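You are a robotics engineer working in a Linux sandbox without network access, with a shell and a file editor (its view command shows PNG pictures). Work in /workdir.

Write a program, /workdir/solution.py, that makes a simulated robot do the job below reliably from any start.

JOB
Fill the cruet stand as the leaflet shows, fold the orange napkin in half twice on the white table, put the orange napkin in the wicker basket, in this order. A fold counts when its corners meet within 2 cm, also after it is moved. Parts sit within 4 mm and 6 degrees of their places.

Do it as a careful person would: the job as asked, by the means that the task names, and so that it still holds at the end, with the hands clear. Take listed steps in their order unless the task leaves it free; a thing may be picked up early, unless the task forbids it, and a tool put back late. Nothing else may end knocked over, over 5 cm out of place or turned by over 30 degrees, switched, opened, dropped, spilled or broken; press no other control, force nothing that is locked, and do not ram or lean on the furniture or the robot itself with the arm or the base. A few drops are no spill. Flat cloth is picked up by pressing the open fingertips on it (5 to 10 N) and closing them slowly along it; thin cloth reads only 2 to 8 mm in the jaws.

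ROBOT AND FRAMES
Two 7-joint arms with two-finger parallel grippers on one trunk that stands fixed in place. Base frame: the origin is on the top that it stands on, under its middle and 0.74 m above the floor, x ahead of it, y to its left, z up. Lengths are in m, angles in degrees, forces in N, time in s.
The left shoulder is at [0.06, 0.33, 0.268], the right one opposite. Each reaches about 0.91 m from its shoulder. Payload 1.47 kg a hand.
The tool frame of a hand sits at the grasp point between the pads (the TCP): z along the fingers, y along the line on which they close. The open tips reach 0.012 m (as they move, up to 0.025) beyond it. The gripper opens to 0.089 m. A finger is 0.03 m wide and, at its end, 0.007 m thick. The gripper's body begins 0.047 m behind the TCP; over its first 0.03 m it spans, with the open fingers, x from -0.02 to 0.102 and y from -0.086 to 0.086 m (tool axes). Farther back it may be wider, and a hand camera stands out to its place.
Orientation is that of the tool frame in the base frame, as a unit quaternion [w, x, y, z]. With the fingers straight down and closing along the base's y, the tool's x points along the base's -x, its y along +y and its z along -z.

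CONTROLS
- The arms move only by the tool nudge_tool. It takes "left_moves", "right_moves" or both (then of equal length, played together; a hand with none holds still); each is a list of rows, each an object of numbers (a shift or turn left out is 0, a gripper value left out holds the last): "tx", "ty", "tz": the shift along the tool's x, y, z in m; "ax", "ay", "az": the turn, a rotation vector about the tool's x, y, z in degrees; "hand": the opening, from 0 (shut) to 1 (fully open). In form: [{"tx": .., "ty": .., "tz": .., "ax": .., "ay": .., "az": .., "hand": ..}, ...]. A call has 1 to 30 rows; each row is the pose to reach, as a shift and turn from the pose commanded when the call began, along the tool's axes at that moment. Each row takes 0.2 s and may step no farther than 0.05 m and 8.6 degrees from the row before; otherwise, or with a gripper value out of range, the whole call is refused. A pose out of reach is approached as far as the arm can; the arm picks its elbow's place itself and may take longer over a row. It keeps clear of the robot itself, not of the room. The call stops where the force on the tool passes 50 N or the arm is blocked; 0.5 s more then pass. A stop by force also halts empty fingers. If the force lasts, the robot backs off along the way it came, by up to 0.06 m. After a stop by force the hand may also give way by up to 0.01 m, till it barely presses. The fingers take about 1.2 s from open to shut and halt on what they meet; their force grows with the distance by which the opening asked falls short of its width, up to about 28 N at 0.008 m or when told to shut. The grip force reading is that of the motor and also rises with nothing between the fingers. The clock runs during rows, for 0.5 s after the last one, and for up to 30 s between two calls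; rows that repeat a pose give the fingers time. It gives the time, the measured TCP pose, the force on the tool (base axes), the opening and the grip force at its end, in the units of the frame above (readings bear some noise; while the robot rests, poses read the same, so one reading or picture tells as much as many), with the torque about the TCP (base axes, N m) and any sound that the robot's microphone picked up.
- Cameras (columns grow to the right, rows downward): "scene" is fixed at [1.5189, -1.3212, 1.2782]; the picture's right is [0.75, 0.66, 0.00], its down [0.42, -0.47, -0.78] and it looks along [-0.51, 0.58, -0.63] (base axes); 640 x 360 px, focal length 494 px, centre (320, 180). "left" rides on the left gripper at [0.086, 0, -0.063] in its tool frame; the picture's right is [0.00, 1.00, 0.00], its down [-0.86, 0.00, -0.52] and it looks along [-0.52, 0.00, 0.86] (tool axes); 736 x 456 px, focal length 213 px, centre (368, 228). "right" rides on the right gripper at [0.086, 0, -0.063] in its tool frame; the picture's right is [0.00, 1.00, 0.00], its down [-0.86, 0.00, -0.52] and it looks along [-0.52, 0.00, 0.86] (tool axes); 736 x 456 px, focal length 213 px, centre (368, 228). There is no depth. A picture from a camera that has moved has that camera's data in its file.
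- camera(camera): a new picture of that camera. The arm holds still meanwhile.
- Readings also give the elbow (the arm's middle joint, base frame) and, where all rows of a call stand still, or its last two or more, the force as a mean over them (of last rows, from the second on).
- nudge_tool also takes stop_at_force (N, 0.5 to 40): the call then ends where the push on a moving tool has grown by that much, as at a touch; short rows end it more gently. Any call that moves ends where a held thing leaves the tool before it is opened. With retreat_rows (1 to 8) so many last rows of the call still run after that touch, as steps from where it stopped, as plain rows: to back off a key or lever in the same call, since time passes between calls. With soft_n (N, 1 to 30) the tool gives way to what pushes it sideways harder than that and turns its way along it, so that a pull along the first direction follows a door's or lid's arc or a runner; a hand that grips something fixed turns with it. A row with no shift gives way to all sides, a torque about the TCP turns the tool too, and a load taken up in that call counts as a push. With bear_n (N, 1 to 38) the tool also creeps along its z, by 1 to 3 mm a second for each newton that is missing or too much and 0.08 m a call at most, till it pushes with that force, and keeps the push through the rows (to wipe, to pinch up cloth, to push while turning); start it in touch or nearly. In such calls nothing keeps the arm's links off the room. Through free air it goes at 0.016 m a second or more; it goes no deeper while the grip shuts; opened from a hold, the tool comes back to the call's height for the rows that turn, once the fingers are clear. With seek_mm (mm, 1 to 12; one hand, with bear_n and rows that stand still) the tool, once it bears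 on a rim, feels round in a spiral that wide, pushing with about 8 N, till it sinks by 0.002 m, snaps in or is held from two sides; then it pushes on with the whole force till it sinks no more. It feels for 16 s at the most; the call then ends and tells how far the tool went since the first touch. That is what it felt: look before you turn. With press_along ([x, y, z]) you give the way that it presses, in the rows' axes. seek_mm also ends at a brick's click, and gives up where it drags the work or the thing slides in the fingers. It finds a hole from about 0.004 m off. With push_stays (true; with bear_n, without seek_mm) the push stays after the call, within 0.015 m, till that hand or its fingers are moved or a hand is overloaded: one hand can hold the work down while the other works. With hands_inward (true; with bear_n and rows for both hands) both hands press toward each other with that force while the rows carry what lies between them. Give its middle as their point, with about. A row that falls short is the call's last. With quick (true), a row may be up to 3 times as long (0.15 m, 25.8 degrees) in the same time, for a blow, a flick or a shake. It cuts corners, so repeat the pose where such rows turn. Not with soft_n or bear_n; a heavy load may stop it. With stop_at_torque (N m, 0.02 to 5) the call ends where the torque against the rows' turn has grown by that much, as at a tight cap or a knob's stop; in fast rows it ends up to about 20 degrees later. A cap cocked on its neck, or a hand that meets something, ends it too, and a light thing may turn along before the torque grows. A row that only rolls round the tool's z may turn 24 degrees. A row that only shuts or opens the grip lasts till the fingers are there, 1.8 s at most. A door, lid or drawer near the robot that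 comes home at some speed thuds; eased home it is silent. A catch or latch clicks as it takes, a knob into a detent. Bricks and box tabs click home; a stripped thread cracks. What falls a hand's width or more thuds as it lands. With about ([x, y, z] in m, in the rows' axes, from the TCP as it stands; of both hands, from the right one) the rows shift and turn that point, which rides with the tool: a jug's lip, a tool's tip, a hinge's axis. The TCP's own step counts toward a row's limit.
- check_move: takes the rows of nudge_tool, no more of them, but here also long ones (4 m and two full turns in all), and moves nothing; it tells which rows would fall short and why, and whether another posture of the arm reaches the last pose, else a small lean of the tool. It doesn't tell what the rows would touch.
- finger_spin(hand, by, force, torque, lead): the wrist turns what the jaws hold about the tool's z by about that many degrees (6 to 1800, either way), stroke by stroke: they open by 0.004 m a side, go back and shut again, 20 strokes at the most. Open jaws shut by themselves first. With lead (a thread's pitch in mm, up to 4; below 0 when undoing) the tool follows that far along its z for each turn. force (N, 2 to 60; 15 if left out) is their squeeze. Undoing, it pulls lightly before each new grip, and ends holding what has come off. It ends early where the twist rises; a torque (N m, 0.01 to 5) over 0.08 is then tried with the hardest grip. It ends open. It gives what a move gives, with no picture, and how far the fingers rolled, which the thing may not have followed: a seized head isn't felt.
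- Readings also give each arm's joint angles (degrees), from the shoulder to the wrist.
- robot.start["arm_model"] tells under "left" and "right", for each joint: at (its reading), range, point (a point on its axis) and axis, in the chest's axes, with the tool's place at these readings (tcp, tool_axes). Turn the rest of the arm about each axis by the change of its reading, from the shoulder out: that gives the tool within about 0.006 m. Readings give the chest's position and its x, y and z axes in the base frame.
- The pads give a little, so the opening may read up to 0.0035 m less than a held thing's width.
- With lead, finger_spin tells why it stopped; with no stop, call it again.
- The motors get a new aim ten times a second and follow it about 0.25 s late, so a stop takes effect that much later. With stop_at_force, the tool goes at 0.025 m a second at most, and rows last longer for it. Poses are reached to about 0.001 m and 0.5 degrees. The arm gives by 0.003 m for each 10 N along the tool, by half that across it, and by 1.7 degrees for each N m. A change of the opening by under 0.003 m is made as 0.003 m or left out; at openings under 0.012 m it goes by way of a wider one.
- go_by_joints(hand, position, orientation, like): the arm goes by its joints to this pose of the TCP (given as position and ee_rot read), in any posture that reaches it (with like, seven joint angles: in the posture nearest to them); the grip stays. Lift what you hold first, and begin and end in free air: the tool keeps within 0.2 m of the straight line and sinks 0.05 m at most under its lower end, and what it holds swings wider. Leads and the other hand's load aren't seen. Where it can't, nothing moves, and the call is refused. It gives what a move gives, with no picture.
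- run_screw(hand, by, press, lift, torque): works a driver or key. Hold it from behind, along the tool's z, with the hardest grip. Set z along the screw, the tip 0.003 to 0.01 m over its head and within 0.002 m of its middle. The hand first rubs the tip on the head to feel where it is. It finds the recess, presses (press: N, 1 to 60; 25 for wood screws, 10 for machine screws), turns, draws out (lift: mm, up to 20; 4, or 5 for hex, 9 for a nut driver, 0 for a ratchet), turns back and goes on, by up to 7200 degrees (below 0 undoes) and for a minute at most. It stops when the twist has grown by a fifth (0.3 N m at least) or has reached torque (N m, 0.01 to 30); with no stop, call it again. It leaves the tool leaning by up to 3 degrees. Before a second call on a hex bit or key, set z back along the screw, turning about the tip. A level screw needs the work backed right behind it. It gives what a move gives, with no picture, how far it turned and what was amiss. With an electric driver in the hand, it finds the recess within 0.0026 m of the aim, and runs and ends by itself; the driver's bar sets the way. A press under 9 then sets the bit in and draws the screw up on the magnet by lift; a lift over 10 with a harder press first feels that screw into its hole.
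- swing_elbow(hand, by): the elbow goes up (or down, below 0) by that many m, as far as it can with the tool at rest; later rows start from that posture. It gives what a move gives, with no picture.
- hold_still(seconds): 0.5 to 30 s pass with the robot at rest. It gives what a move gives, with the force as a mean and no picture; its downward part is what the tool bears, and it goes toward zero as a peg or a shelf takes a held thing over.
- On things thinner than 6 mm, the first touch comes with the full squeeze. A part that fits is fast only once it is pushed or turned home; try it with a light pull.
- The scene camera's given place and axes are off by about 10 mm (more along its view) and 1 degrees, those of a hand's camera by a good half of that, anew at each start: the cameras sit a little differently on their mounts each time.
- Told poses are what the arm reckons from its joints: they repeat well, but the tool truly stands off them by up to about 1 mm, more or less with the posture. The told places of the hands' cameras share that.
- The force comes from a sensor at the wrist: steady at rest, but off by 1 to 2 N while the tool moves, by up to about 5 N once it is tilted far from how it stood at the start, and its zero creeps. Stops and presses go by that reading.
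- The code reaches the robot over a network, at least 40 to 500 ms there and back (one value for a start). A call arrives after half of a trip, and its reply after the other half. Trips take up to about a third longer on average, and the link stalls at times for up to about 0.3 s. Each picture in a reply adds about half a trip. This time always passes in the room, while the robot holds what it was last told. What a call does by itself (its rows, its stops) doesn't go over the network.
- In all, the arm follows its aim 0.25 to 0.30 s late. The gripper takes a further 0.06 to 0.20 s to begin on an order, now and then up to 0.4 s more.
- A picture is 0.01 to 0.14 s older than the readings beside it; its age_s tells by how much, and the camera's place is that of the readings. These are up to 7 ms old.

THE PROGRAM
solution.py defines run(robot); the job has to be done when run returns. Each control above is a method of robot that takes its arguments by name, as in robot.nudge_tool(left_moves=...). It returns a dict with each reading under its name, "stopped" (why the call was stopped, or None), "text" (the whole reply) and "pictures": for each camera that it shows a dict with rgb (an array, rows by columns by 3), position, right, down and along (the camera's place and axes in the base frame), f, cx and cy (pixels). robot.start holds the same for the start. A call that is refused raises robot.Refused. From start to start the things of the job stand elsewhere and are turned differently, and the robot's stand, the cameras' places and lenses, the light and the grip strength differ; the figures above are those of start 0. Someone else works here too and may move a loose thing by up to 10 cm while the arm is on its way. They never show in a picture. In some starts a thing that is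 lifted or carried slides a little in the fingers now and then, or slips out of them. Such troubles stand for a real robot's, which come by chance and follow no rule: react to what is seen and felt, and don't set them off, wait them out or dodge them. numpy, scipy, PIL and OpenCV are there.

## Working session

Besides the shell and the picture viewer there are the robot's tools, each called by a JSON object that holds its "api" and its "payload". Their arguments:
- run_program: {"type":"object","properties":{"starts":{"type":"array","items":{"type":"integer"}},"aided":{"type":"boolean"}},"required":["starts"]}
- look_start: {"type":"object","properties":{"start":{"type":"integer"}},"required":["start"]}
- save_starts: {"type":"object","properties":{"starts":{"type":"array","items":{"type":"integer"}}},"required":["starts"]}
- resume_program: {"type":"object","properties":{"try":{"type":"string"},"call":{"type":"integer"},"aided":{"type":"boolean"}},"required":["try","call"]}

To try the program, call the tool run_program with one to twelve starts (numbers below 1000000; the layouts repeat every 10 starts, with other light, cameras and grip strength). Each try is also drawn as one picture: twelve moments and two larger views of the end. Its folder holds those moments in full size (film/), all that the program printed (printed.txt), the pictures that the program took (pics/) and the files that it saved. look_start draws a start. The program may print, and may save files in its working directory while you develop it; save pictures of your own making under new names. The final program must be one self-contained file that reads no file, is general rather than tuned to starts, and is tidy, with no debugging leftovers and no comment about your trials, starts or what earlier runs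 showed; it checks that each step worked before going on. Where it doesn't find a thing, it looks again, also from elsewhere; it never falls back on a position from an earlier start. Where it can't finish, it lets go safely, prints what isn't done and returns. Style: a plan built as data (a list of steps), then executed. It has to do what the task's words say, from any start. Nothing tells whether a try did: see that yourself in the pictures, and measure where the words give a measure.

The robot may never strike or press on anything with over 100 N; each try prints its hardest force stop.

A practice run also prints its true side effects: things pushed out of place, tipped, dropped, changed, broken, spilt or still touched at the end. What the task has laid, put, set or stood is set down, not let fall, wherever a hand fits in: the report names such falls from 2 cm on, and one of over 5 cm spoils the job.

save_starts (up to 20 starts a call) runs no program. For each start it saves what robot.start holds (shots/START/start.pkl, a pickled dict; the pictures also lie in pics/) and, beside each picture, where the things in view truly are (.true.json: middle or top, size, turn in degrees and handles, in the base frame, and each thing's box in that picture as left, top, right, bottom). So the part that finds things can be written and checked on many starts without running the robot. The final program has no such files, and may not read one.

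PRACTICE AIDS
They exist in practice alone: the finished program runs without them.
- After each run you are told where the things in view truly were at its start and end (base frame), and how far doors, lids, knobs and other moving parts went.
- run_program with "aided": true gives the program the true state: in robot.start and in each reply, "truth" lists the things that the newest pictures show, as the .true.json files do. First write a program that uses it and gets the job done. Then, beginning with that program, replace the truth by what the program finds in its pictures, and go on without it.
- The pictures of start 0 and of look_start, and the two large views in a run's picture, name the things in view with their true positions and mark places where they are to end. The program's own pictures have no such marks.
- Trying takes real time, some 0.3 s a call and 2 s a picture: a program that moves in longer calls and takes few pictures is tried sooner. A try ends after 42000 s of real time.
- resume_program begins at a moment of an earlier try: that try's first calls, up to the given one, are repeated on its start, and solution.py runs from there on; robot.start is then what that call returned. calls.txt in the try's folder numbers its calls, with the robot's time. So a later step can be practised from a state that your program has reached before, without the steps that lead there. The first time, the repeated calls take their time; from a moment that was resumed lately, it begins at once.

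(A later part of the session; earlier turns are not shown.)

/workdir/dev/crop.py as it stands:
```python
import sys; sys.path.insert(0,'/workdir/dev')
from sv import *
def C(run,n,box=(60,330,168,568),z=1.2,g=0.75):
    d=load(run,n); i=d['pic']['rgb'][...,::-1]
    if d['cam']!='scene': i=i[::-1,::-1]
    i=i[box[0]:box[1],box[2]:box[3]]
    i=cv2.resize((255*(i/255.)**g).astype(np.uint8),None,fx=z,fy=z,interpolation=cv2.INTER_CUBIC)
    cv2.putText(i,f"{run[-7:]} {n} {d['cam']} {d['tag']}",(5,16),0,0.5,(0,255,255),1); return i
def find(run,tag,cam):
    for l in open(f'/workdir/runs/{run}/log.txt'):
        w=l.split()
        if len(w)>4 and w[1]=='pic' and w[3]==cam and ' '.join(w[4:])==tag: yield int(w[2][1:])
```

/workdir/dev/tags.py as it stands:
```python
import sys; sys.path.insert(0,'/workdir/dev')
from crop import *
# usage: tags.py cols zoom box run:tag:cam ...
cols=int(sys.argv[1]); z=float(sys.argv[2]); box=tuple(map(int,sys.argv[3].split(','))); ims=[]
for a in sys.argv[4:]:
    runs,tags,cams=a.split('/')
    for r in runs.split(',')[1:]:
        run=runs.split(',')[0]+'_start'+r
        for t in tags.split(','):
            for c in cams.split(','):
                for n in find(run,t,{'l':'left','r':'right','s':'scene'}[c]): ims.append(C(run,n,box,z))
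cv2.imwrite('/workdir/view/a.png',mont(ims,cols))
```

{"api": "run_program", "payload": {"starts": [2,12,22,0,10,7,8,9,1,3,4,5], "aided": true}}

```text
start 2: the program ran to its end; ended at 113 s after 58 calls; force stops 0; side effects: none; picture: runs/026_start2/film.png
truly, at the start (base frame, m): cruet stand middle [0.485, -0.249, 0.082], turned 91.0 degrees; table oil bottle middle [0.639, -0.441, 0.068], turned 93.0 degrees; green sauce bottle middle [0.729, -0.436, 0.068], turned 93.0 degrees; table vinegar bottle middle [0.549, -0.446, 0.068], turned 93.0 degrees; table salt shaker middle [0.608, -0.518, 0.037], turned 93.0 degrees; table pepper shaker middle [0.748, -0.51, 0.037], turned 93.0 degrees; table paprika shaker middle [0.538, -0.521, 0.037], turned 93.0 degrees; toothpick holder middle [0.678, -0.514, 0.037], turned 93.0 degrees; orange napkin middle [0.619, 0.246, 0.0], its own corners [[0.805, 0.078, 0.001], [0.784, 0.421, 0.001], [0.442, 0.407, 0.001], [0.463, 0.064, 0.001]], 100% lying open; white table top [0.39, -0.125, 0.0], turned 90.0 degrees; wicker basket inside top [0.699, -0.117, 0.004], turned 88.0 degrees; cruet leaflet middle [0.239, -0.46, 0.133], turned 93.0 degrees; wicker basket middle [0.699, -0.117, 0.019], turned 88.0 degrees
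truly, at the end (base frame, m): cruet stand middle [0.485, -0.249, 0.082], turned 91.0 degrees; table oil bottle middle [0.639, -0.441, 0.068], turned 93.0 degrees; green sauce bottle middle [0.729, -0.436, 0.068], turned 93.0 degrees; table vinegar bottle middle [0.549, -0.446, 0.068], turned 93.0 degrees; table salt shaker middle [0.608, -0.518, 0.037], turned 93.0 degrees; table pepper shaker middle [0.748, -0.51, 0.037], turned 93.0 degrees; table paprika shaker middle [0.538, -0.521, 0.037], turned 93.0 degrees; toothpick holder middle [0.678, -0.514, 0.037], turned 93.0 degrees; orange napkin middle [0.448, 0.216, 0.007], its own corners [[0.526, 0.14, 0.001], [0.52, 0.309, 0.001], [0.528, 0.308, 0.001], [0.518, 0.315, 0.001]], 30% lying open; white table top [0.39, -0.125, 0.0], turned 90.0 degrees; wicker basket inside top [0.699, -0.117, 0.004], turned 88.0 degrees; cruet leaflet middle [0.239, -0.46, 0.133], turned 93.0 degrees; burger press plunger middle [0.49, 0.62, 0.302], slid to -0.0 (shut 0.0, open 0.085); brown cruet tray middle [0.641, -0.474, 0.006], turned 93.0 degrees
truly, parts that move: burger press plunger slides from 0 (shut) to 85 (open) mm: -0 at the start, -0 to -0 on the way, -0 at the end; salad spinner lid turns from 0 (shut) to 105 (open) degrees: -0 at the start, -0 to -0 on the way, -0 at the end; salad spinner basket turns from 0 (shut) to 360 (open) degrees: -0 at the start, -0 to -0 on the way, -0 at the end
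0.065 0.045 0.036 0.04 0.003 -1 (0.047, 0.001, 0, 0) 0.036 (0.075, 0.4, 8, 0.1, 0.005)
f1 it 0 t 1.2 1.0 o 0.0024 0.0019 moved (26,1) (13,-19) (-2,-2) (3,-1)
FOLD1 R (-3,6) L (8,-1) low moved (-3,-2) (-2,0) z 18
 slid free (7,-2) held (-4,6)
f2 it 1 t 1.2 o 0.0127 moved (-1,-5) (0,-5) (-28,8,26) (-23,3)
FOLD2 (8,-1) (-2,6) (6,-169) max 175 z 39

start 12: the program ran to its end; ended at 112 s after 58 calls; force stops 0; side effects: none; picture: runs/026_start12/film.png
truly, at the start (base frame, m): cruet stand middle [0.485, -0.249, 0.082], turned 91.0 degrees; table oil bottle middle [0.639, -0.441, 0.068], turned 93.0 degrees; green sauce bottle middle [0.729, -0.436, 0.068], turned 93.0 degrees; table vinegar bottle middle [0.549, -0.446, 0.068], turned 93.0 degrees; table salt shaker middle [0.608, -0.518, 0.037], turned 93.0 degrees; table pepper shaker middle [0.748, -0.51, 0.037], turned 93.0 degrees; table paprika shaker middle [0.538, -0.521, 0.037], turned 93.0 degrees; toothpick holder middle [0.678, -0.514, 0.037], turned 93.0 degrees; orange napkin middle [0.619, 0.246, 0.0], its own corners [[0.805, 0.078, 0.001], [0.784, 0.421, 0.001], [0.442, 0.407, 0.001], [0.463, 0.064, 0.001]], 100% lying open; white table top [0.39, -0.125, 0.0], turned 90.0 degrees; wicker basket inside top [0.699, -0.117, 0.004], turned 88.0 degrees; cruet leaflet middle [0.239, -0.46, 0.133], turned 93.0 degrees
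truly, at the end (base frame, m): cruet stand middle [0.485, -0.249, 0.082], turned 91.0 degrees; table oil bottle middle [0.639, -0.441, 0.068], turned 93.0 degrees; green sauce bottle middle [0.729, -0.436, 0.068], turned 93.0 degrees; table vinegar bottle middle [0.549, -0.446, 0.068], turned 93.0 degrees; table salt shaker middle [0.608, -0.518, 0.037], turned 93.0 degrees; table pepper shaker middle [0.748, -0.51, 0.037], turned 93.0 degrees; table paprika shaker middle [0.538, -0.521, 0.037], turned 93.0 degrees; toothpick holder middle [0.678, -0.514, 0.037], turned 93.0 degrees; orange napkin middle [0.449, 0.217, 0.007], its own corners [[0.542, 0.122, 0.001], [0.525, 0.311, 0.001], [0.524, 0.312, 0.003], [0.443, 0.254, 0.002]], 30% lying open; white table top [0.39, -0.125, 0.0], turned 90.0 degrees; wicker basket inside top [0.699, -0.117, 0.004], turned 88.0 degrees; cruet leaflet middle [0.239, -0.46, 0.133], turned 93.0 degrees; burger press plunger middle [0.49, 0.62, 0.302], slid to -0.0 (shut 0.0, open 0.085); brown cruet tray middle [0.641, -0.474, 0.006], turned 93.0 degrees
truly, parts that move: burger press plunger slides from 0 (shut) to 85 (open) mm: -0 at the start, -0 to -0 on the way, -0 at the end; salad spinner lid turns from 0 (shut) to 105 (open) degrees: -0 at the start, -0 to -0 on the way, -0 at the end; salad spinner basket turns from 0 (shut) to 360 (open) degrees: -0 at the start, -0 to -0 on the way, -0 at the end
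0.065 0.045 0.036 0.04 0.003 -1 (0.047, 0.0025, 1, 0.3) 0.036 (0.075, 0.4, 8, 0.125, 0.005)
f1 it 0 t 1.0 0.9 o 0.0025 0.0025 moved (29,-1) (14,-19) (-2,-2) (7,-6)
FOLD1 R (-4,11,7) L (-2,2) low moved (-2,-4) (8,-2) z 18
 slid free (-1,2) held (-4,11,7)
f2 it 1 t 1.4 o 0.0125 moved (0,-3) (0,-3) (-18,7,23) (-20,2)
FOLD2 (-1,1) (-82,-57) (17,-189) max 190 z 40

start 22: the program ran to its end; ended at 154 s after 84 calls; force stops 0; side effects: none; picture: runs/026_start22/film.png
truly, at the start (base frame, m): cruet stand middle [0.485, -0.249, 0.082], turned 91.0 degrees; table oil bottle middle [0.639, -0.441, 0.068], turned 93.0 degrees; green sauce bottle middle [0.729, -0.436, 0.068], turned 93.0 degrees; table vinegar bottle middle [0.549, -0.446, 0.068], turned 93.0 degrees; table salt shaker middle [0.608, -0.518, 0.037], turned 93.0 degrees; table pepper shaker middle [0.748, -0.51, 0.037], turned 93.0 degrees; table paprika shaker middle [0.538, -0.521, 0.037], turned 93.0 degrees; toothpick holder middle [0.678, -0.514, 0.037], turned 93.0 degrees; orange napkin middle [0.619, 0.246, 0.0], its own corners [[0.805, 0.078, 0.001], [0.784, 0.421, 0.001], [0.442, 0.407, 0.001], [0.463, 0.064, 0.001]], 100% lying open; white table top [0.39, -0.125, 0.0], turned 90.0 degrees; wicker basket inside top [0.699, -0.117, 0.004], turned 88.0 degrees; cruet leaflet middle [0.239, -0.46, 0.133], turned 93.0 degrees
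truly, at the end (base frame, m): cruet stand middle [0.485, -0.249, 0.082], turned 91.0 degrees; table oil bottle middle [0.639, -0.441, 0.068], turned 93.0 degrees; green sauce bottle middle [0.729, -0.436, 0.068], turned 93.0 degrees; table vinegar bottle middle [0.549, -0.446, 0.068], turned 93.0 degrees; table salt shaker middle [0.608, -0.518, 0.037], turned 93.0 degrees; table pepper shaker middle [0.748, -0.51, 0.037], turned 93.0 degrees; table paprika shaker middle [0.538, -0.521, 0.037], turned 93.0 degrees; toothpick holder middle [0.678, -0.514, 0.037], turned 93.0 degrees; orange napkin middle [0.701, -0.113, 0.012], its own corners [[0.623, -0.023, 0.005], [0.622, -0.047, 0.009], [0.622, -0.027, 0.005], [0.626, -0.042, 0.006]], 25% lying open; white table top [0.39, -0.125, 0.0], turned 90.0 degrees; wicker basket inside top [0.699, -0.117, 0.004], turned 88.0 degrees; wicker basket middle [0.699, -0.117, 0.019], turned 88.0 degrees; cruet leaflet middle [0.239, -0.46, 0.133], turned 93.0 degrees; brown cruet tray middle [0.641, -0.474, 0.006], turned 93.0 degrees
truly, parts that move: burger press plunger slides from 0 (shut) to 85 (open) mm: -0 at the start, -0 to -0 on the way, -0 at the end; salad spinner lid turns from 0 (shut) to 105 (open) degrees: -0 at the start, -0 to -0 on the way, -0 at the end; salad spinner basket turns from 0 (shut) to 360 (open) degrees: -0 at the start, -0 to -0 on the way, -0 at the end; salad spinner crank turns from 0 (shut) to 360 (open) degrees: -0 at the start, -0 to -0 on the way, -0 at the end
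0.065 0.045 0.036 0.04 0.003 1 (0.044, 0.0025, 1, 0.3) 0.036 (0.075, 0.4, 8, 0.07, 0.012)
f1 it 0 t 1.0 1.1 o 0.0021 0.0021 moved (26,1) (15,-19) (-4,-2) (4,-3)
FOLD1 R (-1,7,7) L (6,-1) low moved (-4,-3) (-1,0) z 18
 slid free (-1,7,7) held (5,0)
f2 it 0 t 1.3 o 0.0032 moved (-1,3) (-2,4) (-33,1,12) (-27,-6)
FOLD2 (-1,9) (8,-3) (2,16) max 20 z 30
SLID (1,-9) (-8,3) (-6,-17) max 20 z 31
c it 0 t 0.2 o 0.012 moved (-1,9) (-1,8) (-1,9) (-2,9)
 rim (3,-17) (-4,-2) (-1,-18) max 18 z 112
 over (5,-18,7) (-1,-3) (3,-21,11) max 23 z 119
BASKET (3,-19) (-1,-4) (-1,-24) max 24 z 44
 centre (8,9)

start 0: the program ran to its end; ended at 150 s after 85 calls; force stops 0; side effects: none; picture: runs/026_start0/film.png
truly, at the start (base frame, m): cruet stand middle [0.485, -0.145, 0.082], turned 90.0 degrees; table oil bottle middle [0.676, -0.338, 0.068], turned 81.0 degrees; green sauce bottle middle [0.765, -0.353, 0.068], turned 81.0 degrees; table vinegar bottle middle [0.587, -0.323, 0.068], turned 81.0 degrees; table salt shaker middle [0.629, -0.406, 0.037], turned 81.0 degrees; table pepper shaker middle [0.767, -0.429, 0.037], turned 81.0 degrees; table paprika shaker middle [0.56, -0.394, 0.037], turned 81.0 degrees; toothpick holder middle [0.698, -0.418, 0.037], turned 81.0 degrees; orange napkin middle [0.663, 0.375, 0.0], its own corners [[0.838, 0.196, 0.001], [0.839, 0.54, 0.001], [0.497, 0.547, 0.001], [0.496, 0.203, 0.001]], 100% lying open; white table top [0.39, -0.025, 0.0], turned 90.0 degrees; wicker basket inside top [0.7, 0.006, 0.004], turned 94.0 degrees; cruet leaflet middle [0.229, -0.368, 0.133], turned 86.0 degrees
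truly, at the end (base frame, m): cruet stand middle [0.485, -0.145, 0.082], turned 90.0 degrees; table oil bottle middle [0.676, -0.338, 0.068], turned 81.0 degrees; green sauce bottle middle [0.765, -0.353, 0.068], turned 81.0 degrees; table vinegar bottle middle [0.587, -0.323, 0.068], turned 81.0 degrees; table salt shaker middle [0.629, -0.406, 0.037], turned 81.0 degrees; table pepper shaker middle [0.767, -0.429, 0.037], turned 81.0 degrees; table paprika shaker middle [0.56, -0.394, 0.037], turned 81.0 degrees; toothpick holder middle [0.698, -0.418, 0.037], turned 81.0 degrees; orange napkin middle [0.694, 0.016, 0.013], its own corners [[0.773, 0.1, 0.005], [0.763, 0.083, 0.005], [0.78, 0.075, 0.006], [0.717, 0.034, 0.006]], 24% lying open; white table top [0.39, -0.025, 0.0], turned 90.0 degrees; wicker basket inside top [0.7, 0.006, 0.004], turned 94.0 degrees; wicker basket middle [0.7, 0.006, 0.019], turned 94.0 degrees; cruet leaflet middle [0.229, -0.368, 0.133], turned 86.0 degrees; brown cruet tray middle [0.671, -0.37, 0.006], turned 81.0 degrees
truly, parts that move: burger press plunger slides from 0 (shut) to 85 (open) mm: -0 at the start, -0 to -0 on the way, -0 at the end; salad spinner lid turns from 0 (shut) to 105 (open) degrees: -0 at the start, -0 to -0 on the way, -0 at the end; salad spinner basket turns from 0 (shut) to 360 (open) degrees: -0 at the start, -0 to -0 on the way, -0 at the end; salad spinner crank turns from 0 (shut) to 360 (open) degrees: -0 at the start, -0 to -0 on the way, -0 at the end
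0.065 0.045 0.036 0.04 0.003 -1 (0.047, 0.0025, 1, 0) 0.036 (0.075, 0, 6, 0.1, 0.012)
f1 it 0 t 1.1 1.0 o 0.002 0.002 moved (24,-2,7) (12,-18) (-7,-2) (2,-4)
FOLD1 R (2,8) L (8,0) low moved (-7,-4) (-2,-3) z 18
 slid free (7,0) held (2,9)
f2 it 0 t 1.5 o 0.0028 moved (-1,-2) (-1,-2) (-14,22,40) (-24,7)
FOLD2 (7,0) (-59,-41) (-8,18) max 78 z 31
SLID (6,1) (-54,-47) (-9,17,8) max 78 z 31
c it 2 t 1.9 o 0.0056 moved (3,11) (4,10) (0,13) (5,10)
 rim (14,-1) (-51,-1,45) (10,30) max 81 z 136
 over (15,-11) (-49,-12,43) (12,20) max 81 z 136
BASKET (17,-8) (-46,-49) (10,17) max 86 z 45
 centre (-4,10)

start 10: the program ran to its end; ended at 165 s after 84 calls; force stops 0; side effects: none; picture: runs/026_start10/film.png
truly, at the start (base frame, m): cruet stand middle [0.485, -0.145, 0.082], turned 90.0 degrees; table oil bottle middle [0.676, -0.338, 0.068], turned 81.0 degrees; green sauce bottle middle [0.765, -0.353, 0.068], turned 81.0 degrees; table vinegar bottle middle [0.587, -0.323, 0.068], turned 81.0 degrees; table salt shaker middle [0.629, -0.406, 0.037], turned 81.0 degrees; table pepper shaker middle [0.767, -0.429, 0.037], turned 81.0 degrees; table paprika shaker middle [0.56, -0.394, 0.037], turned 81.0 degrees; toothpick holder middle [0.698, -0.418, 0.037], turned 81.0 degrees; orange napkin middle [0.663, 0.375, 0.0], its own corners [[0.838, 0.196, 0.001], [0.839, 0.54, 0.001], [0.497, 0.547, 0.001], [0.496, 0.203, 0.001]], 100% lying open; white table top [0.39, -0.025, 0.0], turned 90.0 degrees; wicker basket inside top [0.7, 0.006, 0.004], turned 94.0 degrees; cruet leaflet middle [0.229, -0.368, 0.133], turned 86.0 degrees; wicker basket middle [0.7, 0.006, 0.019], turned 94.0 degrees
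truly, at the end (base frame, m): cruet stand middle [0.485, -0.145, 0.082], turned 90.0 degrees; table oil bottle middle [0.676, -0.338, 0.068], turned 81.0 degrees; green sauce bottle middle [0.765, -0.353, 0.068], turned 81.0 degrees; table vinegar bottle middle [0.587, -0.323, 0.068], turned 81.0 degrees; table salt shaker middle [0.629, -0.406, 0.037], turned 81.0 degrees; table pepper shaker middle [0.767, -0.429, 0.037], turned 81.0 degrees; table paprika shaker middle [0.56, -0.394, 0.037], turned 81.0 degrees; toothpick holder middle [0.698, -0.418, 0.037], turned 81.0 degrees; orange napkin middle [0.692, -0.004, 0.017], its own corners [[0.78, 0.076, 0.005], [0.759, 0.046, 0.005], [0.77, 0.049, 0.005], [0.706, 0.008, 0.014]], 21% lying open; white table top [0.39, -0.025, 0.0], turned 90.0 degrees; wicker basket inside top [0.7, 0.006, 0.004], turned 94.0 degrees; wicker basket middle [0.7, 0.006, 0.019], turned 94.0 degrees; cruet leaflet middle [0.229, -0.368, 0.133], turned 86.0 degrees; brown cruet tray middle [0.671, -0.37, 0.006], turned 81.0 degrees
truly, parts that move: burger press plunger slides from 0 (shut) to 85 (open) mm: -0 at the start, -0 to -0 on the way, -0 at the end; salad spinner lid turns from 0 (shut) to 105 (open) degrees: -0 at the start, -0 to -0 on the way, -0 at the end; salad spinner basket turns from 0 (shut) to 360 (open) degrees: -0 at the start, -0 to -0 on the way, -0 at the end; salad spinner crank turns from 0 (shut) to 360 (open) degrees: -0 at the start, -0 to -0 on the way, -0 at the end
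0.065 0.045 0.036 0.04 0.005 -1 (0.045, 0.0025, 1, 0.3) 0.036 (0.075, 0.4, 8, 0.1, 0.012)
f1 it 0 t 1.1 0.9 o 0.002 0.0025 moved (24,0) (12,-19) (-4,-2) (3,-4)
FOLD1 R (-4,6) L (8,-3) low moved (-4,-4) (-1,-2) z 18
 slid free (8,-4) held (-3,6)
f2 it 0 t 1.4 o 0.004 moved (0,-2) (0,-1) (-25,14,32) (-20,9)
FOLD2 (7,-4) (-68,-50) (4,3,18) max 91 z 36
SLID (8,-3) (-64,-55) (5,5,17) max 92 z 36
c it 0 t 0.6 o 0.0075 moved (0,5) (0,6) (0,7) (0,6)
 rim (7,10) (-58,3,59) (17,28,12) max 91 z 147
 over (9,8) (-54,8,55) (20,32,11) max 89 z 148
BASKET (11,3) (-53,-38,9) (21,30) max 100 z 50
 centre (1,-3)

start 7: the program ran to its end; ended at 106 s after 58 calls; force stops 0; side effects: none; picture: runs/026_start7/film.png
truly, at the start (base frame, m): cruet stand middle [0.485, -0.145, 0.082], turned 90.0 degrees; table oil bottle middle [0.654, -0.334, 0.068], turned 94.0 degrees; green sauce bottle middle [0.744, -0.328, 0.068], turned 94.0 degrees; table vinegar bottle middle [0.565, -0.341, 0.068], turned 94.0 degrees; table salt shaker middle [0.625, -0.412, 0.037], turned 94.0 degrees; table pepper shaker middle [0.764, -0.402, 0.037], turned 94.0 degrees; table paprika shaker middle [0.555, -0.416, 0.037], turned 94.0 degrees; toothpick holder middle [0.694, -0.407, 0.037], turned 94.0 degrees; orange napkin middle [0.653, 0.349, 0.0], its own corners [[0.836, 0.179, 0.001], [0.821, 0.522, 0.001], [0.479, 0.513, 0.001], [0.494, 0.17, 0.001]], 100% lying open; white table top [0.39, -0.025, 0.0], turned 90.0 degrees; wicker basket inside top [0.694, -0.009, 0.004], turned 88.0 degrees
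truly, at the end (base frame, m): cruet stand middle [0.485, -0.145, 0.082], turned 90.0 degrees; table oil bottle middle [0.654, -0.334, 0.068], turned 94.0 degrees; green sauce bottle middle [0.744, -0.328, 0.068], turned 94.0 degrees; table vinegar bottle middle [0.565, -0.341, 0.068], turned 94.0 degrees; table salt shaker middle [0.625, -0.412, 0.037], turned 94.0 degrees; table pepper shaker middle [0.764, -0.402, 0.037], turned 94.0 degrees; table paprika shaker middle [0.555, -0.416, 0.037], turned 94.0 degrees; toothpick holder middle [0.694, -0.407, 0.037], turned 94.0 degrees; orange napkin middle [0.449, 0.314, 0.007], its own corners [[0.526, 0.231, 0.001], [0.519, 0.41, 0.001], [0.527, 0.407, 0.001], [0.52, 0.415, 0.001]], 30% lying open; white table top [0.39, -0.025, 0.0], turned 90.0 degrees; wicker basket inside top [0.694, -0.009, 0.004], turned 88.0 degrees; cruet leaflet middle [0.227, -0.361, 0.133], turned 92.0 degrees; burger press plunger middle [0.49, 0.72, 0.302], slid to -0.0 (shut 0.0, open 0.085); brown cruet tray middle [0.657, -0.367, 0.006], turned 94.0 degrees
truly, parts that move: burger press plunger slides from 0 (shut) to 85 (open) mm: -0 at the start, -0 to -0 on the way, -0 at the end; salad spinner lid turns from 0 (shut) to 105 (open) degrees: -0 at the start, -0 to -0 on the way, -0 at the end; salad spinner basket turns from 0 (shut) to 360 (open) degrees: -0 at the start, -0 to -0 on the way, -0 at the end; salad spinner crank turns from 0 (shut) to 360 (open) degrees: -0 at the start, -0 to -0 on the way, -0 at the end
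0.065 0.045 0.036 0.04 0.003 -1 (0.049, 0.001, 0, 0) 0.036 (0.075, 0, 6, 0.07, 0.005)
f1 it 0 t 1.1 1.1 o 0.0024 0.002 moved (25,-2) (15,-18) (-4,-1) (1,0)
FOLD1 R (-3,5) L (10,-3) low moved (-2,-2) (-4,1) z 18
 slid free (9,-3) held (-3,5)
f2 it 0 t 1.4 o 0.0128 moved (-1,-3) (-1,-3) (-27,7,22) (-22,6)
FOLD2 (8,-3) (1,5) (7,-179) max 184 z 38

start 8: the program ran to its end; ended at 183 s after 89 calls; force stops 0; side effects: none; picture: runs/026_start8/film.png
truly, at the start (base frame, m): cruet stand middle [0.472, -0.242, 0.082], turned 89.0 degrees; table oil bottle middle [0.676, -0.435, 0.068], turned 96.0 degrees; green sauce bottle middle [0.765, -0.425, 0.068], turned 96.0 degrees; table vinegar bottle middle [0.586, -0.445, 0.068], turned 96.0 degrees; table salt shaker middle [0.649, -0.514, 0.037], turned 96.0 degrees; table pepper shaker middle [0.788, -0.498, 0.037], turned 96.0 degrees; table paprika shaker middle [0.58, -0.521, 0.037], turned 96.0 degrees; toothpick holder middle [0.719, -0.506, 0.037], turned 96.0 degrees; orange napkin middle [0.638, 0.286, 0.0], its own corners [[0.808, 0.102, 0.001], [0.818, 0.445, 0.001], [0.477, 0.463, 0.001], [0.466, 0.119, 0.001]], 100% lying open; white table top [0.39, -0.125, 0.0], turned 90.0 degrees; wicker basket inside top [0.697, -0.11, 0.004], turned 100.0 degrees; cruet leaflet middle [0.269, -0.472, 0.133], turned 95.0 degrees; wicker basket middle [0.697, -0.11, 0.019], turned 100.0 degrees
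truly, at the end (base frame, m): cruet stand middle [0.472, -0.242, 0.082], turned 89.0 degrees; table oil bottle middle [0.676, -0.435, 0.068], turned 96.0 degrees; green sauce bottle middle [0.765, -0.425, 0.068], turned 96.0 degrees; table vinegar bottle middle [0.586, -0.445, 0.068], turned 96.0 degrees; table salt shaker middle [0.649, -0.514, 0.037], turned 96.0 degrees; table pepper shaker middle [0.788, -0.498, 0.037], turned 96.0 degrees; table paprika shaker middle [0.58, -0.521, 0.037], turned 96.0 degrees; toothpick holder middle [0.719, -0.506, 0.037], turned 96.0 degrees; orange napkin middle [0.698, -0.131, 0.015], its own corners [[0.776, -0.043, 0.006], [0.773, -0.093, 0.005], [0.777, -0.081, 0.005], [0.78, -0.072, 0.006]], 20% lying open; white table top [0.39, -0.125, 0.0], turned 90.0 degrees; wicker basket inside top [0.697, -0.11, 0.004], turned 100.0 degrees; wicker basket middle [0.697, -0.11, 0.019], turned 100.0 degrees; cruet leaflet middle [0.269, -0.472, 0.133], turned 95.0 degrees; brown cruet tray middle [0.679, -0.468, 0.006], turned 96.0 degrees
truly, parts that move: burger press plunger slides from 0 (shut) to 85 (open) mm: -0 at the start, -0 to -0 on the way, -0 at the end; salad spinner lid turns from 0 (shut) to 105 (open) degrees: -0 at the start, -0 to -0 on the way, -0 at the end; salad spinner basket turns from 0 (shut) to 360 (open) degrees: -0 at the start, -0 to -0 on the way, -0 at the end
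0.065 0.045 0.036 0.04 0.001 -1 (0.049, 0.0025, 1, 0.3) 0.036 (0.07, 0.4, 8, 0.125, 0.012)
f1 it 1 t 1.0 1.0 o 0.0024 0.0019 moved (24,-4) (11,-21) (-5,-1) (2,-2)
FOLD1 R (-1,8) L (6,0) low moved (-4,-3) (-2,0) z 18
 slid free (5,-1) held (0,8)
f2 it 5 t 1.3 o 0.0097 moved (1,1) (0,1) (-32,15,34) (-25,9)
FOLD2 (5,-1) (-3,12) (-3,8) max 15 z 34
SLID (5,0) (-5,11) (-3,7) max 14 z 33
c it 1 t 1.3 o 0.0032 moved (0,6) (1,6) (2,5) (7,-4)
 rim (-2,10) (3,10) (13,23,21) max 33 z 176
 over (-1,11) (3,12) (8,27,24) max 37 z 184
BASKET (4,12) (7,21) (3,50) max 50 z 50
 centre (5,-14)

start 9: the program ran to its end; ended at 150 s after 88 calls; force stops 0; side effects: none; picture: runs/026_start9/film.png
truly, at the start (base frame, m): cruet stand middle [0.464, -0.236, 0.082], turned 92.0 degrees; table oil bottle middle [0.669, -0.44, 0.068], turned 94.0 degrees; green sauce bottle middle [0.759, -0.433, 0.068], turned 94.0 degrees; table vinegar bottle middle [0.579, -0.446, 0.068], turned 94.0 degrees; table salt shaker middle [0.639, -0.517, 0.037], turned 94.0 degrees; table pepper shaker middle [0.779, -0.507, 0.037], turned 94.0 degrees; table paprika shaker middle [0.57, -0.522, 0.037], turned 94.0 degrees; toothpick holder middle [0.709, -0.512, 0.037], turned 94.0 degrees; orange napkin middle [0.611, 0.243, 0.0], its own corners [[0.772, 0.051, 0.001], [0.798, 0.394, 0.001], [0.458, 0.427, 0.001], [0.432, 0.084, 0.001]], 100% lying open; white table top [0.39, -0.125, 0.0], turned 90.0 degrees; wicker basket inside top [0.706, -0.089, 0.004], turned 88.0 degrees; cruet leaflet middle [0.261, -0.465, 0.133], turned 93.0 degrees
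truly, at the end (base frame, m): cruet stand middle [0.464, -0.236, 0.082], turned 92.0 degrees; table oil bottle middle [0.669, -0.44, 0.068], turned 94.0 degrees; green sauce bottle middle [0.759, -0.433, 0.068], turned 94.0 degrees; table vinegar bottle middle [0.579, -0.446, 0.068], turned 94.0 degrees; table salt shaker middle [0.639, -0.517, 0.037], turned 94.0 degrees; table pepper shaker middle [0.779, -0.507, 0.037], turned 94.0 degrees; table paprika shaker middle [0.57, -0.522, 0.037], turned 94.0 degrees; toothpick holder middle [0.709, -0.512, 0.037], turned 94.0 degrees; orange napkin middle [0.703, -0.094, 0.016], its own corners [[0.804, -0.048, 0.006], [0.787, -0.084, 0.005], [0.796, -0.067, 0.005], [0.798, -0.041, 0.005]], 21% lying open; white table top [0.39, -0.125, 0.0], turned 90.0 degrees; wicker basket inside top [0.706, -0.089, 0.004], turned 88.0 degrees; wicker basket middle [0.706, -0.089, 0.019], turned 88.0 degrees; cruet leaflet middle [0.261, -0.465, 0.133], turned 93.0 degrees; brown cruet tray middle [0.671, -0.473, 0.006], turned 94.0 degrees
truly, parts that move: burger press plunger slides from 0 (shut) to 85 (open) mm: -0 at the start, -0 to -0 on the way, -0 at the end; salad spinner lid turns from 0 (shut) to 105 (open) degrees: -0 at the start, -0 to -0 on the way, -0 at the end; salad spinner basket turns from 0 (shut) to 360 (open) degrees: -0 at the start, -0 to -0 on the way, -0 at the end
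0.07 0.045 0.036 0.04 0.005 -1 (0.047, 0.001, 0, 0) 0.039 (0.075, 0.7, 8, 0.1, 0.005)
f1 it 0 t 1.0 1.0 o 0.002 0.0024 moved (24,1) (5,-18) (-3,-1) (1,-1)
FOLD1 R (-4,6) L (8,-5) low moved (-1,-3) (-1,1) z 19
 slid free (8,-5) held (-4,5)
f2 it 5 t 1.2 o 0.0036 moved (-1,-2) (0,-2) (-21,13,7) (-23,16)
FOLD2 (8,-5) (2,11) (7,3) max 17 z 36
SLID (8,-5) (3,12) (7,4) max 18 z 36
c it 1 t 1.2 o 0.004 moved (-7,15) (-7,16) (-8,17) (-7,13)
 rim (4,10) (7,23) (17,16,13) max 26 z 148
 over (6,8) (10,12) (21,11,16) max 28 z 152
BASKET (9,17) (11,43) (17,36) max 44 z 45
 centre (7,5)

start 1: the program ran to its end; ended at 175 s after 85 calls; force stops 0; side effects: none; picture: runs/026_start1/film.png
truly, at the start (base frame, m): cruet stand middle [0.485, -0.045, 0.082], turned 90.0 degrees; table oil bottle middle [0.684, -0.261, 0.068], turned 88.0 degrees; green sauce bottle middle [0.774, -0.265, 0.068], turned 88.0 degrees; table vinegar bottle middle [0.594, -0.257, 0.068], turned 88.0 degrees; table salt shaker middle [0.646, -0.334, 0.037], turned 88.0 degrees; table pepper shaker middle [0.785, -0.34, 0.037], turned 88.0 degrees; table paprika shaker middle [0.576, -0.331, 0.037], turned 88.0 degrees; toothpick holder middle [0.716, -0.337, 0.037], turned 88.0 degrees; orange napkin middle [0.612, 0.437, 0.0], its own corners [[0.8, 0.272, 0.001], [0.774, 0.615, 0.001], [0.433, 0.595, 0.001], [0.459, 0.252, 0.001]], 100% lying open; white table top [0.39, 0.075, 0.0], turned 90.0 degrees; wicker basket inside top [0.693, 0.087, 0.004], turned 91.0 degrees; cruet leaflet middle [0.27, -0.297, 0.133], turned 90.0 degrees
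truly, at the end (base frame, m): cruet stand middle [0.485, -0.045, 0.082], turned 90.0 degrees; table oil bottle middle [0.684, -0.261, 0.068], turned 88.0 degrees; green sauce bottle middle [0.774, -0.265, 0.068], turned 88.0 degrees; table vinegar bottle middle [0.594, -0.257, 0.068], turned 88.0 degrees; table salt shaker middle [0.646, -0.334, 0.037], turned 88.0 degrees; table pepper shaker middle [0.785, -0.34, 0.037], turned 88.0 degrees; table paprika shaker middle [0.576, -0.331, 0.037], turned 88.0 degrees; toothpick holder middle [0.716, -0.337, 0.037], turned 88.0 degrees; orange napkin middle [0.689, 0.078, 0.017], its own corners [[0.785, 0.135, 0.005], [0.762, 0.114, 0.005], [0.765, 0.114, 0.005], [0.77, 0.133, 0.005]], 20% lying open; white table top [0.39, 0.075, 0.0], turned 90.0 degrees; wicker basket inside top [0.693, 0.087, 0.004], turned 91.0 degrees; wicker basket middle [0.693, 0.087, 0.019], turned 91.0 degrees; cruet leaflet middle [0.27, -0.297, 0.133], turned 90.0 degrees; brown cruet tray middle [0.682, -0.294, 0.006], turned 88.0 degrees
truly, parts that move: burger press plunger slides from 0 (shut) to 85 (open) mm: -0 at the start, -0 to -0 on the way, -0 at the end; salad spinner lid turns from 0 (shut) to 105 (open) degrees: -0 at the start, -0 to -0 on the way, -0 at the end; salad spinner basket turns from 0 (shut) to 360 (open) degrees: -0 at the start, -0 to -0 on the way, -0 at the end
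0.06 0.045 0.036 0.04 0.003 -1 (0.044, 0.0025, 1, 0.3) 0.039 (0.075, 0, 8, 0.125, 0.005)
f1 it 0 t 1.2 1.0 o 0.0024 0.0024 moved (27,-6) (18,-18) (-3,-2) (4,-4)
FOLD1 R (-6,8,7) L (-1,-1) low moved (-1,-3) (1,-1) z 18
 slid free (-1,0) held (-6,8,7)
f2 it 0 t 1.7 o 0.0035 moved (-1,-1) (-1,-2) (-24,15,29) (-24,10)
FOLD2 (-1,0) (-7,18) (4,9,16) max 21 z 31
SLID (-1,-1) (-8,18) (3,9,16) max 21 z 31
c it 1 t 1.5 o 0.0038 moved (1,13) (1,14) (1,14) (-4,10,-7)
 rim (2,15) (5,17) (15,37,17) max 43 z 175
 over (1,12) (4,14) (11,35,21) max 42 z 174
BASKET (3,0) (8,19) (23,21) max 31 z 42
 centre (9,0)

start 3: the program ran to its end; ended at 38 s after 19 calls; force stops 0; side effects: none; picture: runs/026_start3/film.png
truly, at the start (base frame, m): cruet stand middle [0.466, 0.052, 0.082], turned 91.0 degrees; table oil bottle middle [0.665, -0.168, 0.068], turned 87.0 degrees; green sauce bottle middle [0.755, -0.174, 0.068], turned 87.0 degrees; table vinegar bottle middle [0.575, -0.163, 0.068], turned 87.0 degrees; table salt shaker middle [0.626, -0.241, 0.037], turned 87.0 degrees; table pepper shaker middle [0.766, -0.249, 0.037], turned 87.0 degrees; table paprika shaker middle [0.556, -0.237, 0.037], turned 87.0 degrees; toothpick holder middle [0.696, -0.245, 0.037], turned 87.0 degrees; orange napkin middle [0.645, 0.561, 0.0], its own corners [[0.838, 0.402, 0.001], [0.802, 0.743, 0.001], [0.461, 0.714, 0.001], [0.497, 0.372, 0.001]], 100% lying open; white table top [0.39, 0.175, 0.0], turned 90.0 degrees; wicker basket inside top [0.71, 0.126, 0.004], turned 93.0 degrees
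truly, at the end (base frame, m): cruet stand middle [0.466, 0.052, 0.082], turned 91.0 degrees; table oil bottle middle [0.665, -0.168, 0.068], turned 87.0 degrees; green sauce bottle middle [0.755, -0.174, 0.068], turned 87.0 degrees; table vinegar bottle middle [0.575, -0.163, 0.068], turned 87.0 degrees; table salt shaker middle [0.626, -0.241, 0.037], turned 87.0 degrees; table pepper shaker middle [0.766, -0.249, 0.037], turned 87.0 degrees; table paprika shaker middle [0.556, -0.237, 0.037], turned 87.0 degrees; toothpick holder middle [0.696, -0.245, 0.037], turned 87.0 degrees; orange napkin middle [0.397, 0.428, 0.001], its own corners [[0.496, 0.2, 0.001], [0.616, 0.521, 0.001], [0.313, 0.648, 0.001], [0.18, 0.331, 0.001]], 100% lying open; white table top [0.39, 0.175, 0.0], turned 90.0 degrees; wicker basket inside top [0.71, 0.126, 0.004], turned 93.0 degrees; salad spinner basket middle [0.2, 0.955, 0.169], turned to -0.0 degrees (shut 0.0, open 360.0); salad spinner middle [0.191, 0.955, 0.187], turned 90.0 degrees; salad spinner lid middle [0.205, 0.955, 0.255], turned to -0.0 degrees (shut 0.0, open 105.0)
truly, parts that move: burger press plunger slides from 0 (shut) to 85 (open) mm: -0 at the start, -0 to -0 on the way, -0 at the end; salad spinner lid turns from 0 (shut) to 105 (open) degrees: -0 at the start, -0 to -0 on the way, -0 at the end; salad spinner basket turns from 0 (shut) to 360 (open) degrees: -0 at the start, -0 to -0 on the way, -0 at the end
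0.065 0.045 0.036 0.04 0.003 -1 (0.047, 0.001, 1, 0.3) 0.036 (0.075, 0.4, 6, 0.085, 0.005)
TROUBLE f1:go stopped in row 2 (left hand): the arm was blocked (arm near the other arm); the commanded pose is now the measured one

start 4: the program ran to its end; ended at 107 s after 64 calls; force stops 0; side effects: none; picture: runs/026_start4/film.png
truly, at the start (base frame, m): cruet stand middle [0.485, 0.005, 0.082], turned 90.0 degrees; table oil bottle middle [0.636, -0.18, 0.068], turned 98.0 degrees; green sauce bottle middle [0.725, -0.168, 0.068], turned 98.0 degrees; table vinegar bottle middle [0.547, -0.192, 0.068], turned 98.0 degrees; table salt shaker middle [0.611, -0.259, 0.037], turned 98.0 degrees; table pepper shaker middle [0.75, -0.241, 0.037], turned 98.0 degrees; table paprika shaker middle [0.542, -0.269, 0.037], turned 98.0 degrees; toothpick holder middle [0.68, -0.25, 0.037], turned 98.0 degrees; orange napkin middle [0.647, 0.527, 0.0], its own corners [[0.813, 0.339, 0.001], [0.831, 0.683, 0.001], [0.49, 0.707, 0.001], [0.472, 0.363, 0.001]], 100% lying open; white table top [0.39, 0.125, 0.0], turned 90.0 degrees; wicker basket inside top [0.699, 0.159, 0.004], turned 95.0 degrees; cruet leaflet middle [0.252, -0.215, 0.133], turned 87.0 degrees
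truly, at the end (base frame, m): cruet stand middle [0.485, 0.005, 0.082], turned 90.0 degrees; table oil bottle middle [0.636, -0.18, 0.068], turned 98.0 degrees; green sauce bottle middle [0.725, -0.168, 0.068], turned 98.0 degrees; table vinegar bottle middle [0.547, -0.192, 0.068], turned 98.0 degrees; table salt shaker middle [0.611, -0.259, 0.037], turned 98.0 degrees; table pepper shaker middle [0.75, -0.241, 0.037], turned 98.0 degrees; table paprika shaker middle [0.542, -0.269, 0.037], turned 98.0 degrees; toothpick holder middle [0.68, -0.25, 0.037], turned 98.0 degrees; orange napkin middle [0.448, 0.478, 0.006], its own corners [[0.532, 0.374, 0.001], [0.526, 0.569, 0.001], [0.529, 0.566, 0.001], [0.525, 0.57, 0.002]], 31% lying open; white table top [0.39, 0.125, 0.0], turned 90.0 degrees; wicker basket inside top [0.699, 0.159, 0.004], turned 95.0 degrees; cruet leaflet middle [0.252, -0.215, 0.133], turned 87.0 degrees; burger press plunger middle [0.49, 0.87, 0.302], slid to -0.0 (shut 0.0, open 0.085); brown cruet tray middle [0.64, -0.213, 0.006], turned 98.0 degrees
truly, parts that move: burger press plunger slides from 0 (shut) to 85 (open) mm: -0 at the start, -0 to -0 on the way, -0 at the end; salad spinner lid turns from 0 (shut) to 105 (open) degrees: -0 at the start, -0 to -0 on the way, -0 at the end; salad spinner basket turns from 0 (shut) to 360 (open) degrees: -0 at the start, -0 to -0 on the way, -0 at the end
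0.07 0.045 0.036 0.03 0.003 -1 (0.047, 0.001, 0, 0) 0.036 (0.075, 0.4, 10, 0.1, 0.012)
f1 it 3 t 1.0 1.2 o 0.0025 0.0025 moved (22,4,12) (2,-19) (-4,1) (0,-2)
FOLD1 R (0,12) L (3,-4) low moved (-2,-2) (-4,0) z 18
 slid free (3,-4) held (0,12)
f2 it 2 t 1.2 o 0.0125 moved (-1,-2) (-1,-3) (-21,0) (-18,5)
FOLD2 (3,-3) (-1,1) (6,-195) max 196 z 31

start 5: the program ran to its end; ended at 175 s after 93 calls; force stops 0; side effects: none; picture: runs/026_start5/film.png
truly, at the start (base frame, m): cruet stand middle [0.485, -0.095, 0.082], turned 90.0 degrees; table oil bottle middle [0.651, -0.292, 0.068], turned 80.0 degrees; green sauce bottle middle [0.739, -0.307, 0.068], turned 80.0 degrees; table vinegar bottle middle [0.562, -0.276, 0.068], turned 80.0 degrees; table salt shaker middle [0.603, -0.36, 0.037], turned 80.0 degrees; table pepper shaker middle [0.741, -0.384, 0.037], turned 80.0 degrees; table paprika shaker middle [0.534, -0.348, 0.037], turned 80.0 degrees; toothpick holder middle [0.672, -0.372, 0.037], turned 80.0 degrees; orange napkin middle [0.665, 0.389, 0.0], its own corners [[0.834, 0.204, 0.001], [0.846, 0.547, 0.001], [0.505, 0.567, 0.001], [0.492, 0.223, 0.001]], 100% lying open; white table top [0.39, 0.025, 0.0], turned 90.0 degrees; wicker basket inside top [0.706, -0.007, 0.004], turned 98.0 degrees; cruet leaflet middle [0.249, -0.325, 0.133], turned 100.0 degrees
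truly, at the end (base frame, m): cruet stand middle [0.485, -0.095, 0.082], turned 90.0 degrees; table oil bottle middle [0.651, -0.292, 0.068], turned 80.0 degrees; green sauce bottle middle [0.739, -0.307, 0.068], turned 80.0 degrees; table vinegar bottle middle [0.562, -0.276, 0.068], turned 80.0 degrees; table salt shaker middle [0.603, -0.36, 0.037], turned 80.0 degrees; table pepper shaker middle [0.741, -0.384, 0.037], turned 80.0 degrees; table paprika shaker middle [0.534, -0.348, 0.037], turned 80.0 degrees; toothpick holder middle [0.672, -0.372, 0.037], turned 80.0 degrees; orange napkin middle [0.7, -0.012, 0.014], its own corners [[0.608, 0.011, 0.005], [0.614, 0.071, 0.009], [0.609, 0.096, 0.005], [0.619, 0.003, 0.006]], 28% lying open; white table top [0.39, 0.025, 0.0], turned 90.0 degrees; wicker basket inside top [0.706, -0.007, 0.004], turned 98.0 degrees; wicker basket middle [0.706, -0.007, 0.019], turned 98.0 degrees; cruet leaflet middle [0.249, -0.325, 0.133], turned 100.0 degrees; brown cruet tray middle [0.645, -0.324, 0.006], turned 80.0 degrees
truly, parts that move: burger press plunger slides from 0 (shut) to 85 (open) mm: -0 at the start, -0 to -0 on the way, -0 at the end; salad spinner lid turns from 0 (shut) to 105 (open) degrees: -0 at the start, -0 to -0 on the way, -0 at the end; salad spinner basket turns from 0 (shut) to 360 (open) degrees: -0 at the start, -0 to -0 on the way, -0 at the end; salad spinner crank turns from 0 (shut) to 360 (open) degrees: -0 at the start, -0 to -0 on the way, -0 at the end
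0.065 0.045 0.036 0.04 0.006 1 (0.046, 0.001, 1, 0.5) 0.036 (0.075, 0.4, 8, 0.1, 0.005)
f1 it 4 t 1.0 1.0 o 0.0024 0.0019 moved (27,-3) (12,-20) (-1,-1) (3,-3)
FOLD1 R (-9,4,8) L (7,-4) low moved (1,-4) (-1,-2) z 19
 slid free (-9,5,8) held (6,-4)
f2 it 2 t 1.2 o 0.0029 moved (-2,2) (-2,1) (-28,1,13) (-28,-4)
FOLD2 (-8,14) (8,6) (-3,24) max 24 z 53
SLID (11,-13) (-7,-7) (7,-22) max 23 z 50
c it 1 t 1.0 o 0.0076 moved (1,9) (0,9) (0,9) (-1,10)
 rim (8,8,17) (3,56,-28) (12,37,-27) max 65 z 153
 over (4,17,20) (-8,105,-15) (-4,94,13) max 106 z 153
BASKET (11,-8) (1,85) (6,60) max 93 z 52
 centre (2,13)
```

```bash
cd /workdir
for s in 2 7 4 12 8 9; do echo == $s; grep -B3 "## f2:pinched" runs/026_start$s/log.txt | grep nudge | head -2 | cut -c1-125; grep -A6 "## f2:pinched" runs/026_start$s/log.txt | grep nudge | head -4 | cut -c1-125; done; python dev/tags.py 4 1.5 90,390,218,518 026,2,7,4,12,0,10,8,9/f2:pinched,f2:down/l
```

```text
== 2
47 93.8 nudge_ {'bear_n': 6} L14 [0.4336, 0.0196, 0.0265] F[-1.1, -1.2, 7.6] o0.0127 g19.8 J[27.8, 24.4, 13.3, 121.6, -14.9, 
48 95.8 nudge_  L6 [0.4329, 0.0214, 0.0285] F[-0.1, 0.2, -0.1] o0.0127 g18.8 J[27.7, 24.0, 13.3, 121.6, -14.7, 39.4, 50.6]  
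50 98.0 nudge_  L5 [0.433, 0.0237, 0.0644] F[0.1, 0.1, 0.1] o0.0127 g19.2 J[23.4, 17.4, 16.3, 125.3, -8.0, 38.1, 43.9]  
51 100.2 nudge_  L7 [0.4342, 0.0842, 0.166] F[0.3, -0.2, 0.1] o0.0127 g19.3 J[18.0, 0.0, 15.4, 127.7, -0.2, 52.0, 32.2]  
52 103.0 nudge_  L10 [0.44, 0.2265, 0.0759] F[-0.1, 0.0, 0.0] o0.0127 g19.0 J[9.1, 1.5, 6.1, 143.6, -0.2, 35.4, 13.9]  
53 105.4 nudge_  L8 [0.4422, 0.276, 0.0332] F[-0.1, 0.1, 0.0] o0.0127 g18.9 J[5.2, 7.0, 2.7, 146.6, -1.0, 26.2, 7.9]  
== 7
47 87.8 nudge_ {'bear_n': 6} L14 [0.4335, 0.1214, 0.0259] F[0.0, -2.4, 6.1] o0.0128 g21.6 J[23.4, 15.4, 6.7, 135.6, -11.4, 31
48 89.7 nudge_  L6 [0.4333, 0.1226, 0.029] F[0.2, -0.1, 0.2] o0.0128 g21.3 J[23.4, 14.9, 6.8, 135.5, -11.4, 32.6, 38.9]  
50 91.7 nudge_  L5 [0.4326, 0.1246, 0.0651] F[0.0, 0.2, 0.0] o0.0128 g21.7 J[19.7, 8.1, 9.0, 137.6, -2.4, 34.6, 29.5]  
51 94.5 nudge_  L7 [0.4344, 0.1834, 0.1647] F[0.1, 0.1, -0.2] o0.0128 g22.0 J[15.7, -8.1, 5.6, 136.7, 0.8, 51.5, 19.6]  
52 97.2 nudge_  L10 [0.4402, 0.326, 0.0765] F[0.2, 0.2, 0.2] o0.0128 g21.1 J[6.4, -1.3, -5.9, 146.9, 0.1, 34.1, -0.7]  
53 99.5 nudge_  L8 [0.4411, 0.3747, 0.0334] F[0.2, 0.1, 0.0] o0.0128 g21.1 J[2.5, 6.8, -8.8, 146.9, 1.9, 26.4, -8.7]  
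== 4
53 90.5 nudge_ {'bear_n': 6} L14 [0.438, 0.2697, 0.0265] F[0.0, -2.0, 4.0] o0.0125 g21.6 J[145.8, -11.7, -137.4, 145.4, -26.8
54 92.3 nudge_  L6 [0.4379, 0.2697, 0.0311] F[0.2, 0.2, 0.1] o0.0125 g20.4 J[145.1, -10.7, -136.4, 145.4, -25.3, 29.9, 30.0] 
56 94.0 nudge_  L5 [0.4371, 0.2712, 0.065] F[0.3, -0.1, -0.1] o0.0125 g21.0 J[137.0, -1.4, -128.3, 147.0, -2.2, 31.9, 9.9]  
57 95.9 nudge_  L7 [0.4389, 0.3327, 0.1651] F[0.3, 0.1, 0.1] o0.0125 g20.2 J[136.6, 16.9, -138.5, 140.9, 14.3, 52.8, -12.1]  
58 98.5 nudge_  L10 [0.4424, 0.4749, 0.0774] F[0.4, -0.2, 0.0] o0.0125 g20.2 J[123.1, -4.2, -143.9, 141.0, -4.9, 35.6, -17.2]
59 100.7 nudge_  L8 [0.4419, 0.524, 0.0332] F[0.2, -0.6, 1.1] o0.0125 g21.0 J[123.9, -15.1, -152.0, 137.3, -13.7, 30.1, -17.7
== 12
47 93.1 nudge_ {'bear_n': 7.2} L14 [0.4369, 0.0157, 0.0254] F[-0.3, -3.1, 6.3] o0.0125 g24.2 J[28.5, 25.9, 13.4, 119.0, -17.1
48 95.0 nudge_  L6 [0.4362, 0.0185, 0.027] F[0.1, 0.1, 0.1] o0.0125 g23.6 J[28.5, 25.5, 13.3, 119.3, -17.1, 41.7, 53.3]  
50 97.2 nudge_  L5 [0.4359, 0.022, 0.0646] F[0.1, 0.1, -0.1] o0.0125 g24.0 J[22.3, 18.1, 17.2, 124.3, -8.4, 38.7, 44.3]  
51 99.4 nudge_  L7 [0.4376, 0.0814, 0.1656] F[0.2, -0.1, -0.2] o0.0125 g23.7 J[16.8, 1.0, 16.6, 126.6, -0.3, 52.4, 32.6]  
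52 102.3 nudge_  L10 [0.4414, 0.2266, 0.0765] F[0.0, 0.1, 0.1] o0.0125 g24.4 J[7.9, 1.4, 7.3, 143.7, -0.2, 35.0, 14.7]  
53 104.7 nudge_  L8 [0.4434, 0.2746, 0.0329] F[0.2, -0.2, 0.2] o0.0125 g23.9 J[4.1, 7.4, 4.0, 146.2, -1.0, 26.5, 7.8]  
== 8
52 110.5 nudge_ {'bear_n': 7.2} L14 [0.4346, 0.0184, 0.0259] F[-0.3, -1.9, 6.7] o0.0097 g23.3 J[21.4, 26.1, 20.5, 119.9, -21.
53 112.6 nudge_  L6 [0.4329, 0.0207, 0.0279] F[0.2, 0.1, 0.5] o0.0097 g23.4 J[21.3, 25.7, 20.6, 120.1, -21.2, 42.2, 54.7]  
55 115.5 nudge_  L5 [0.4333, 0.0239, 0.0649] F[0.1, -0.2, -0.2] o0.0097 g23.1 J[15.0, 18.2, 24.7, 125.3, -12.5, 38.4, 46.3]  
56 117.8 nudge_  L7 [0.4352, 0.0836, 0.1653] F[-0.2, 0.0, -0.4] o0.0097 g23.1 J[8.2, 0.5, 25.1, 127.3, -0.1, 52.3, 31.3]  
57 120.9 nudge_  L10 [0.4435, 0.2256, 0.077] F[0.0, 0.1, 0.0] o0.0097 g23.5 J[-0.2, 1.7, 15.5, 143.2, -1.1, 35.1, 14.1]  
58 123.3 nudge_  L8 [0.4457, 0.2742, 0.0332] F[0.2, -0.2, 0.5] o0.0097 g22.8 J[-3.9, 7.9, 11.7, 145.6, -3.2, 27.0, 8.3]  
== 9
51 88.2 nudge_ {'bear_n': 6} L14 [0.4332, 0.0205, 0.0256] F[-0.4, -1.5, 5.7] o0.0044 g17.0 J[28.9, 24.2, 12.1, 121.9, -14.4, 
52 90.0 nudge_  L6 [0.4319, 0.0214, 0.0288] F[0.0, -0.2, -0.3] o0.0036 g27.7 J[28.9, 23.6, 12.2, 122.1, -14.2, 38.8, 49.5]  
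54 91.6 nudge_  L5 [0.4312, 0.0231, 0.0649] F[-0.3, 0.3, -0.2] o0.0036 g27.7 J[24.4, 17.1, 15.3, 125.6, -7.1, 37.9, 42.7]  
55 93.6 nudge_  L7 [0.4335, 0.0839, 0.1642] F[0.4, -0.2, -0.2] o0.0036 g28.1 J[19.1, 0.2, 14.2, 127.8, 0.0, 52.0, 31.9]  
56 96.4 nudge_  L10 [0.4418, 0.2253, 0.0775] F[0.4, -0.4, -0.1] o0.0036 g27.7 J[10.3, 1.4, 5.0, 143.5, -0.3, 35.2, 13.5]  
57 98.5 nudge_  L8 [0.4438, 0.2716, 0.0341] F[0.3, 0.0, 1.9] o0.004 g27.7 J[6.7, 7.2, 1.9, 146.1, -0.6, 26.6, 7.5]  
```

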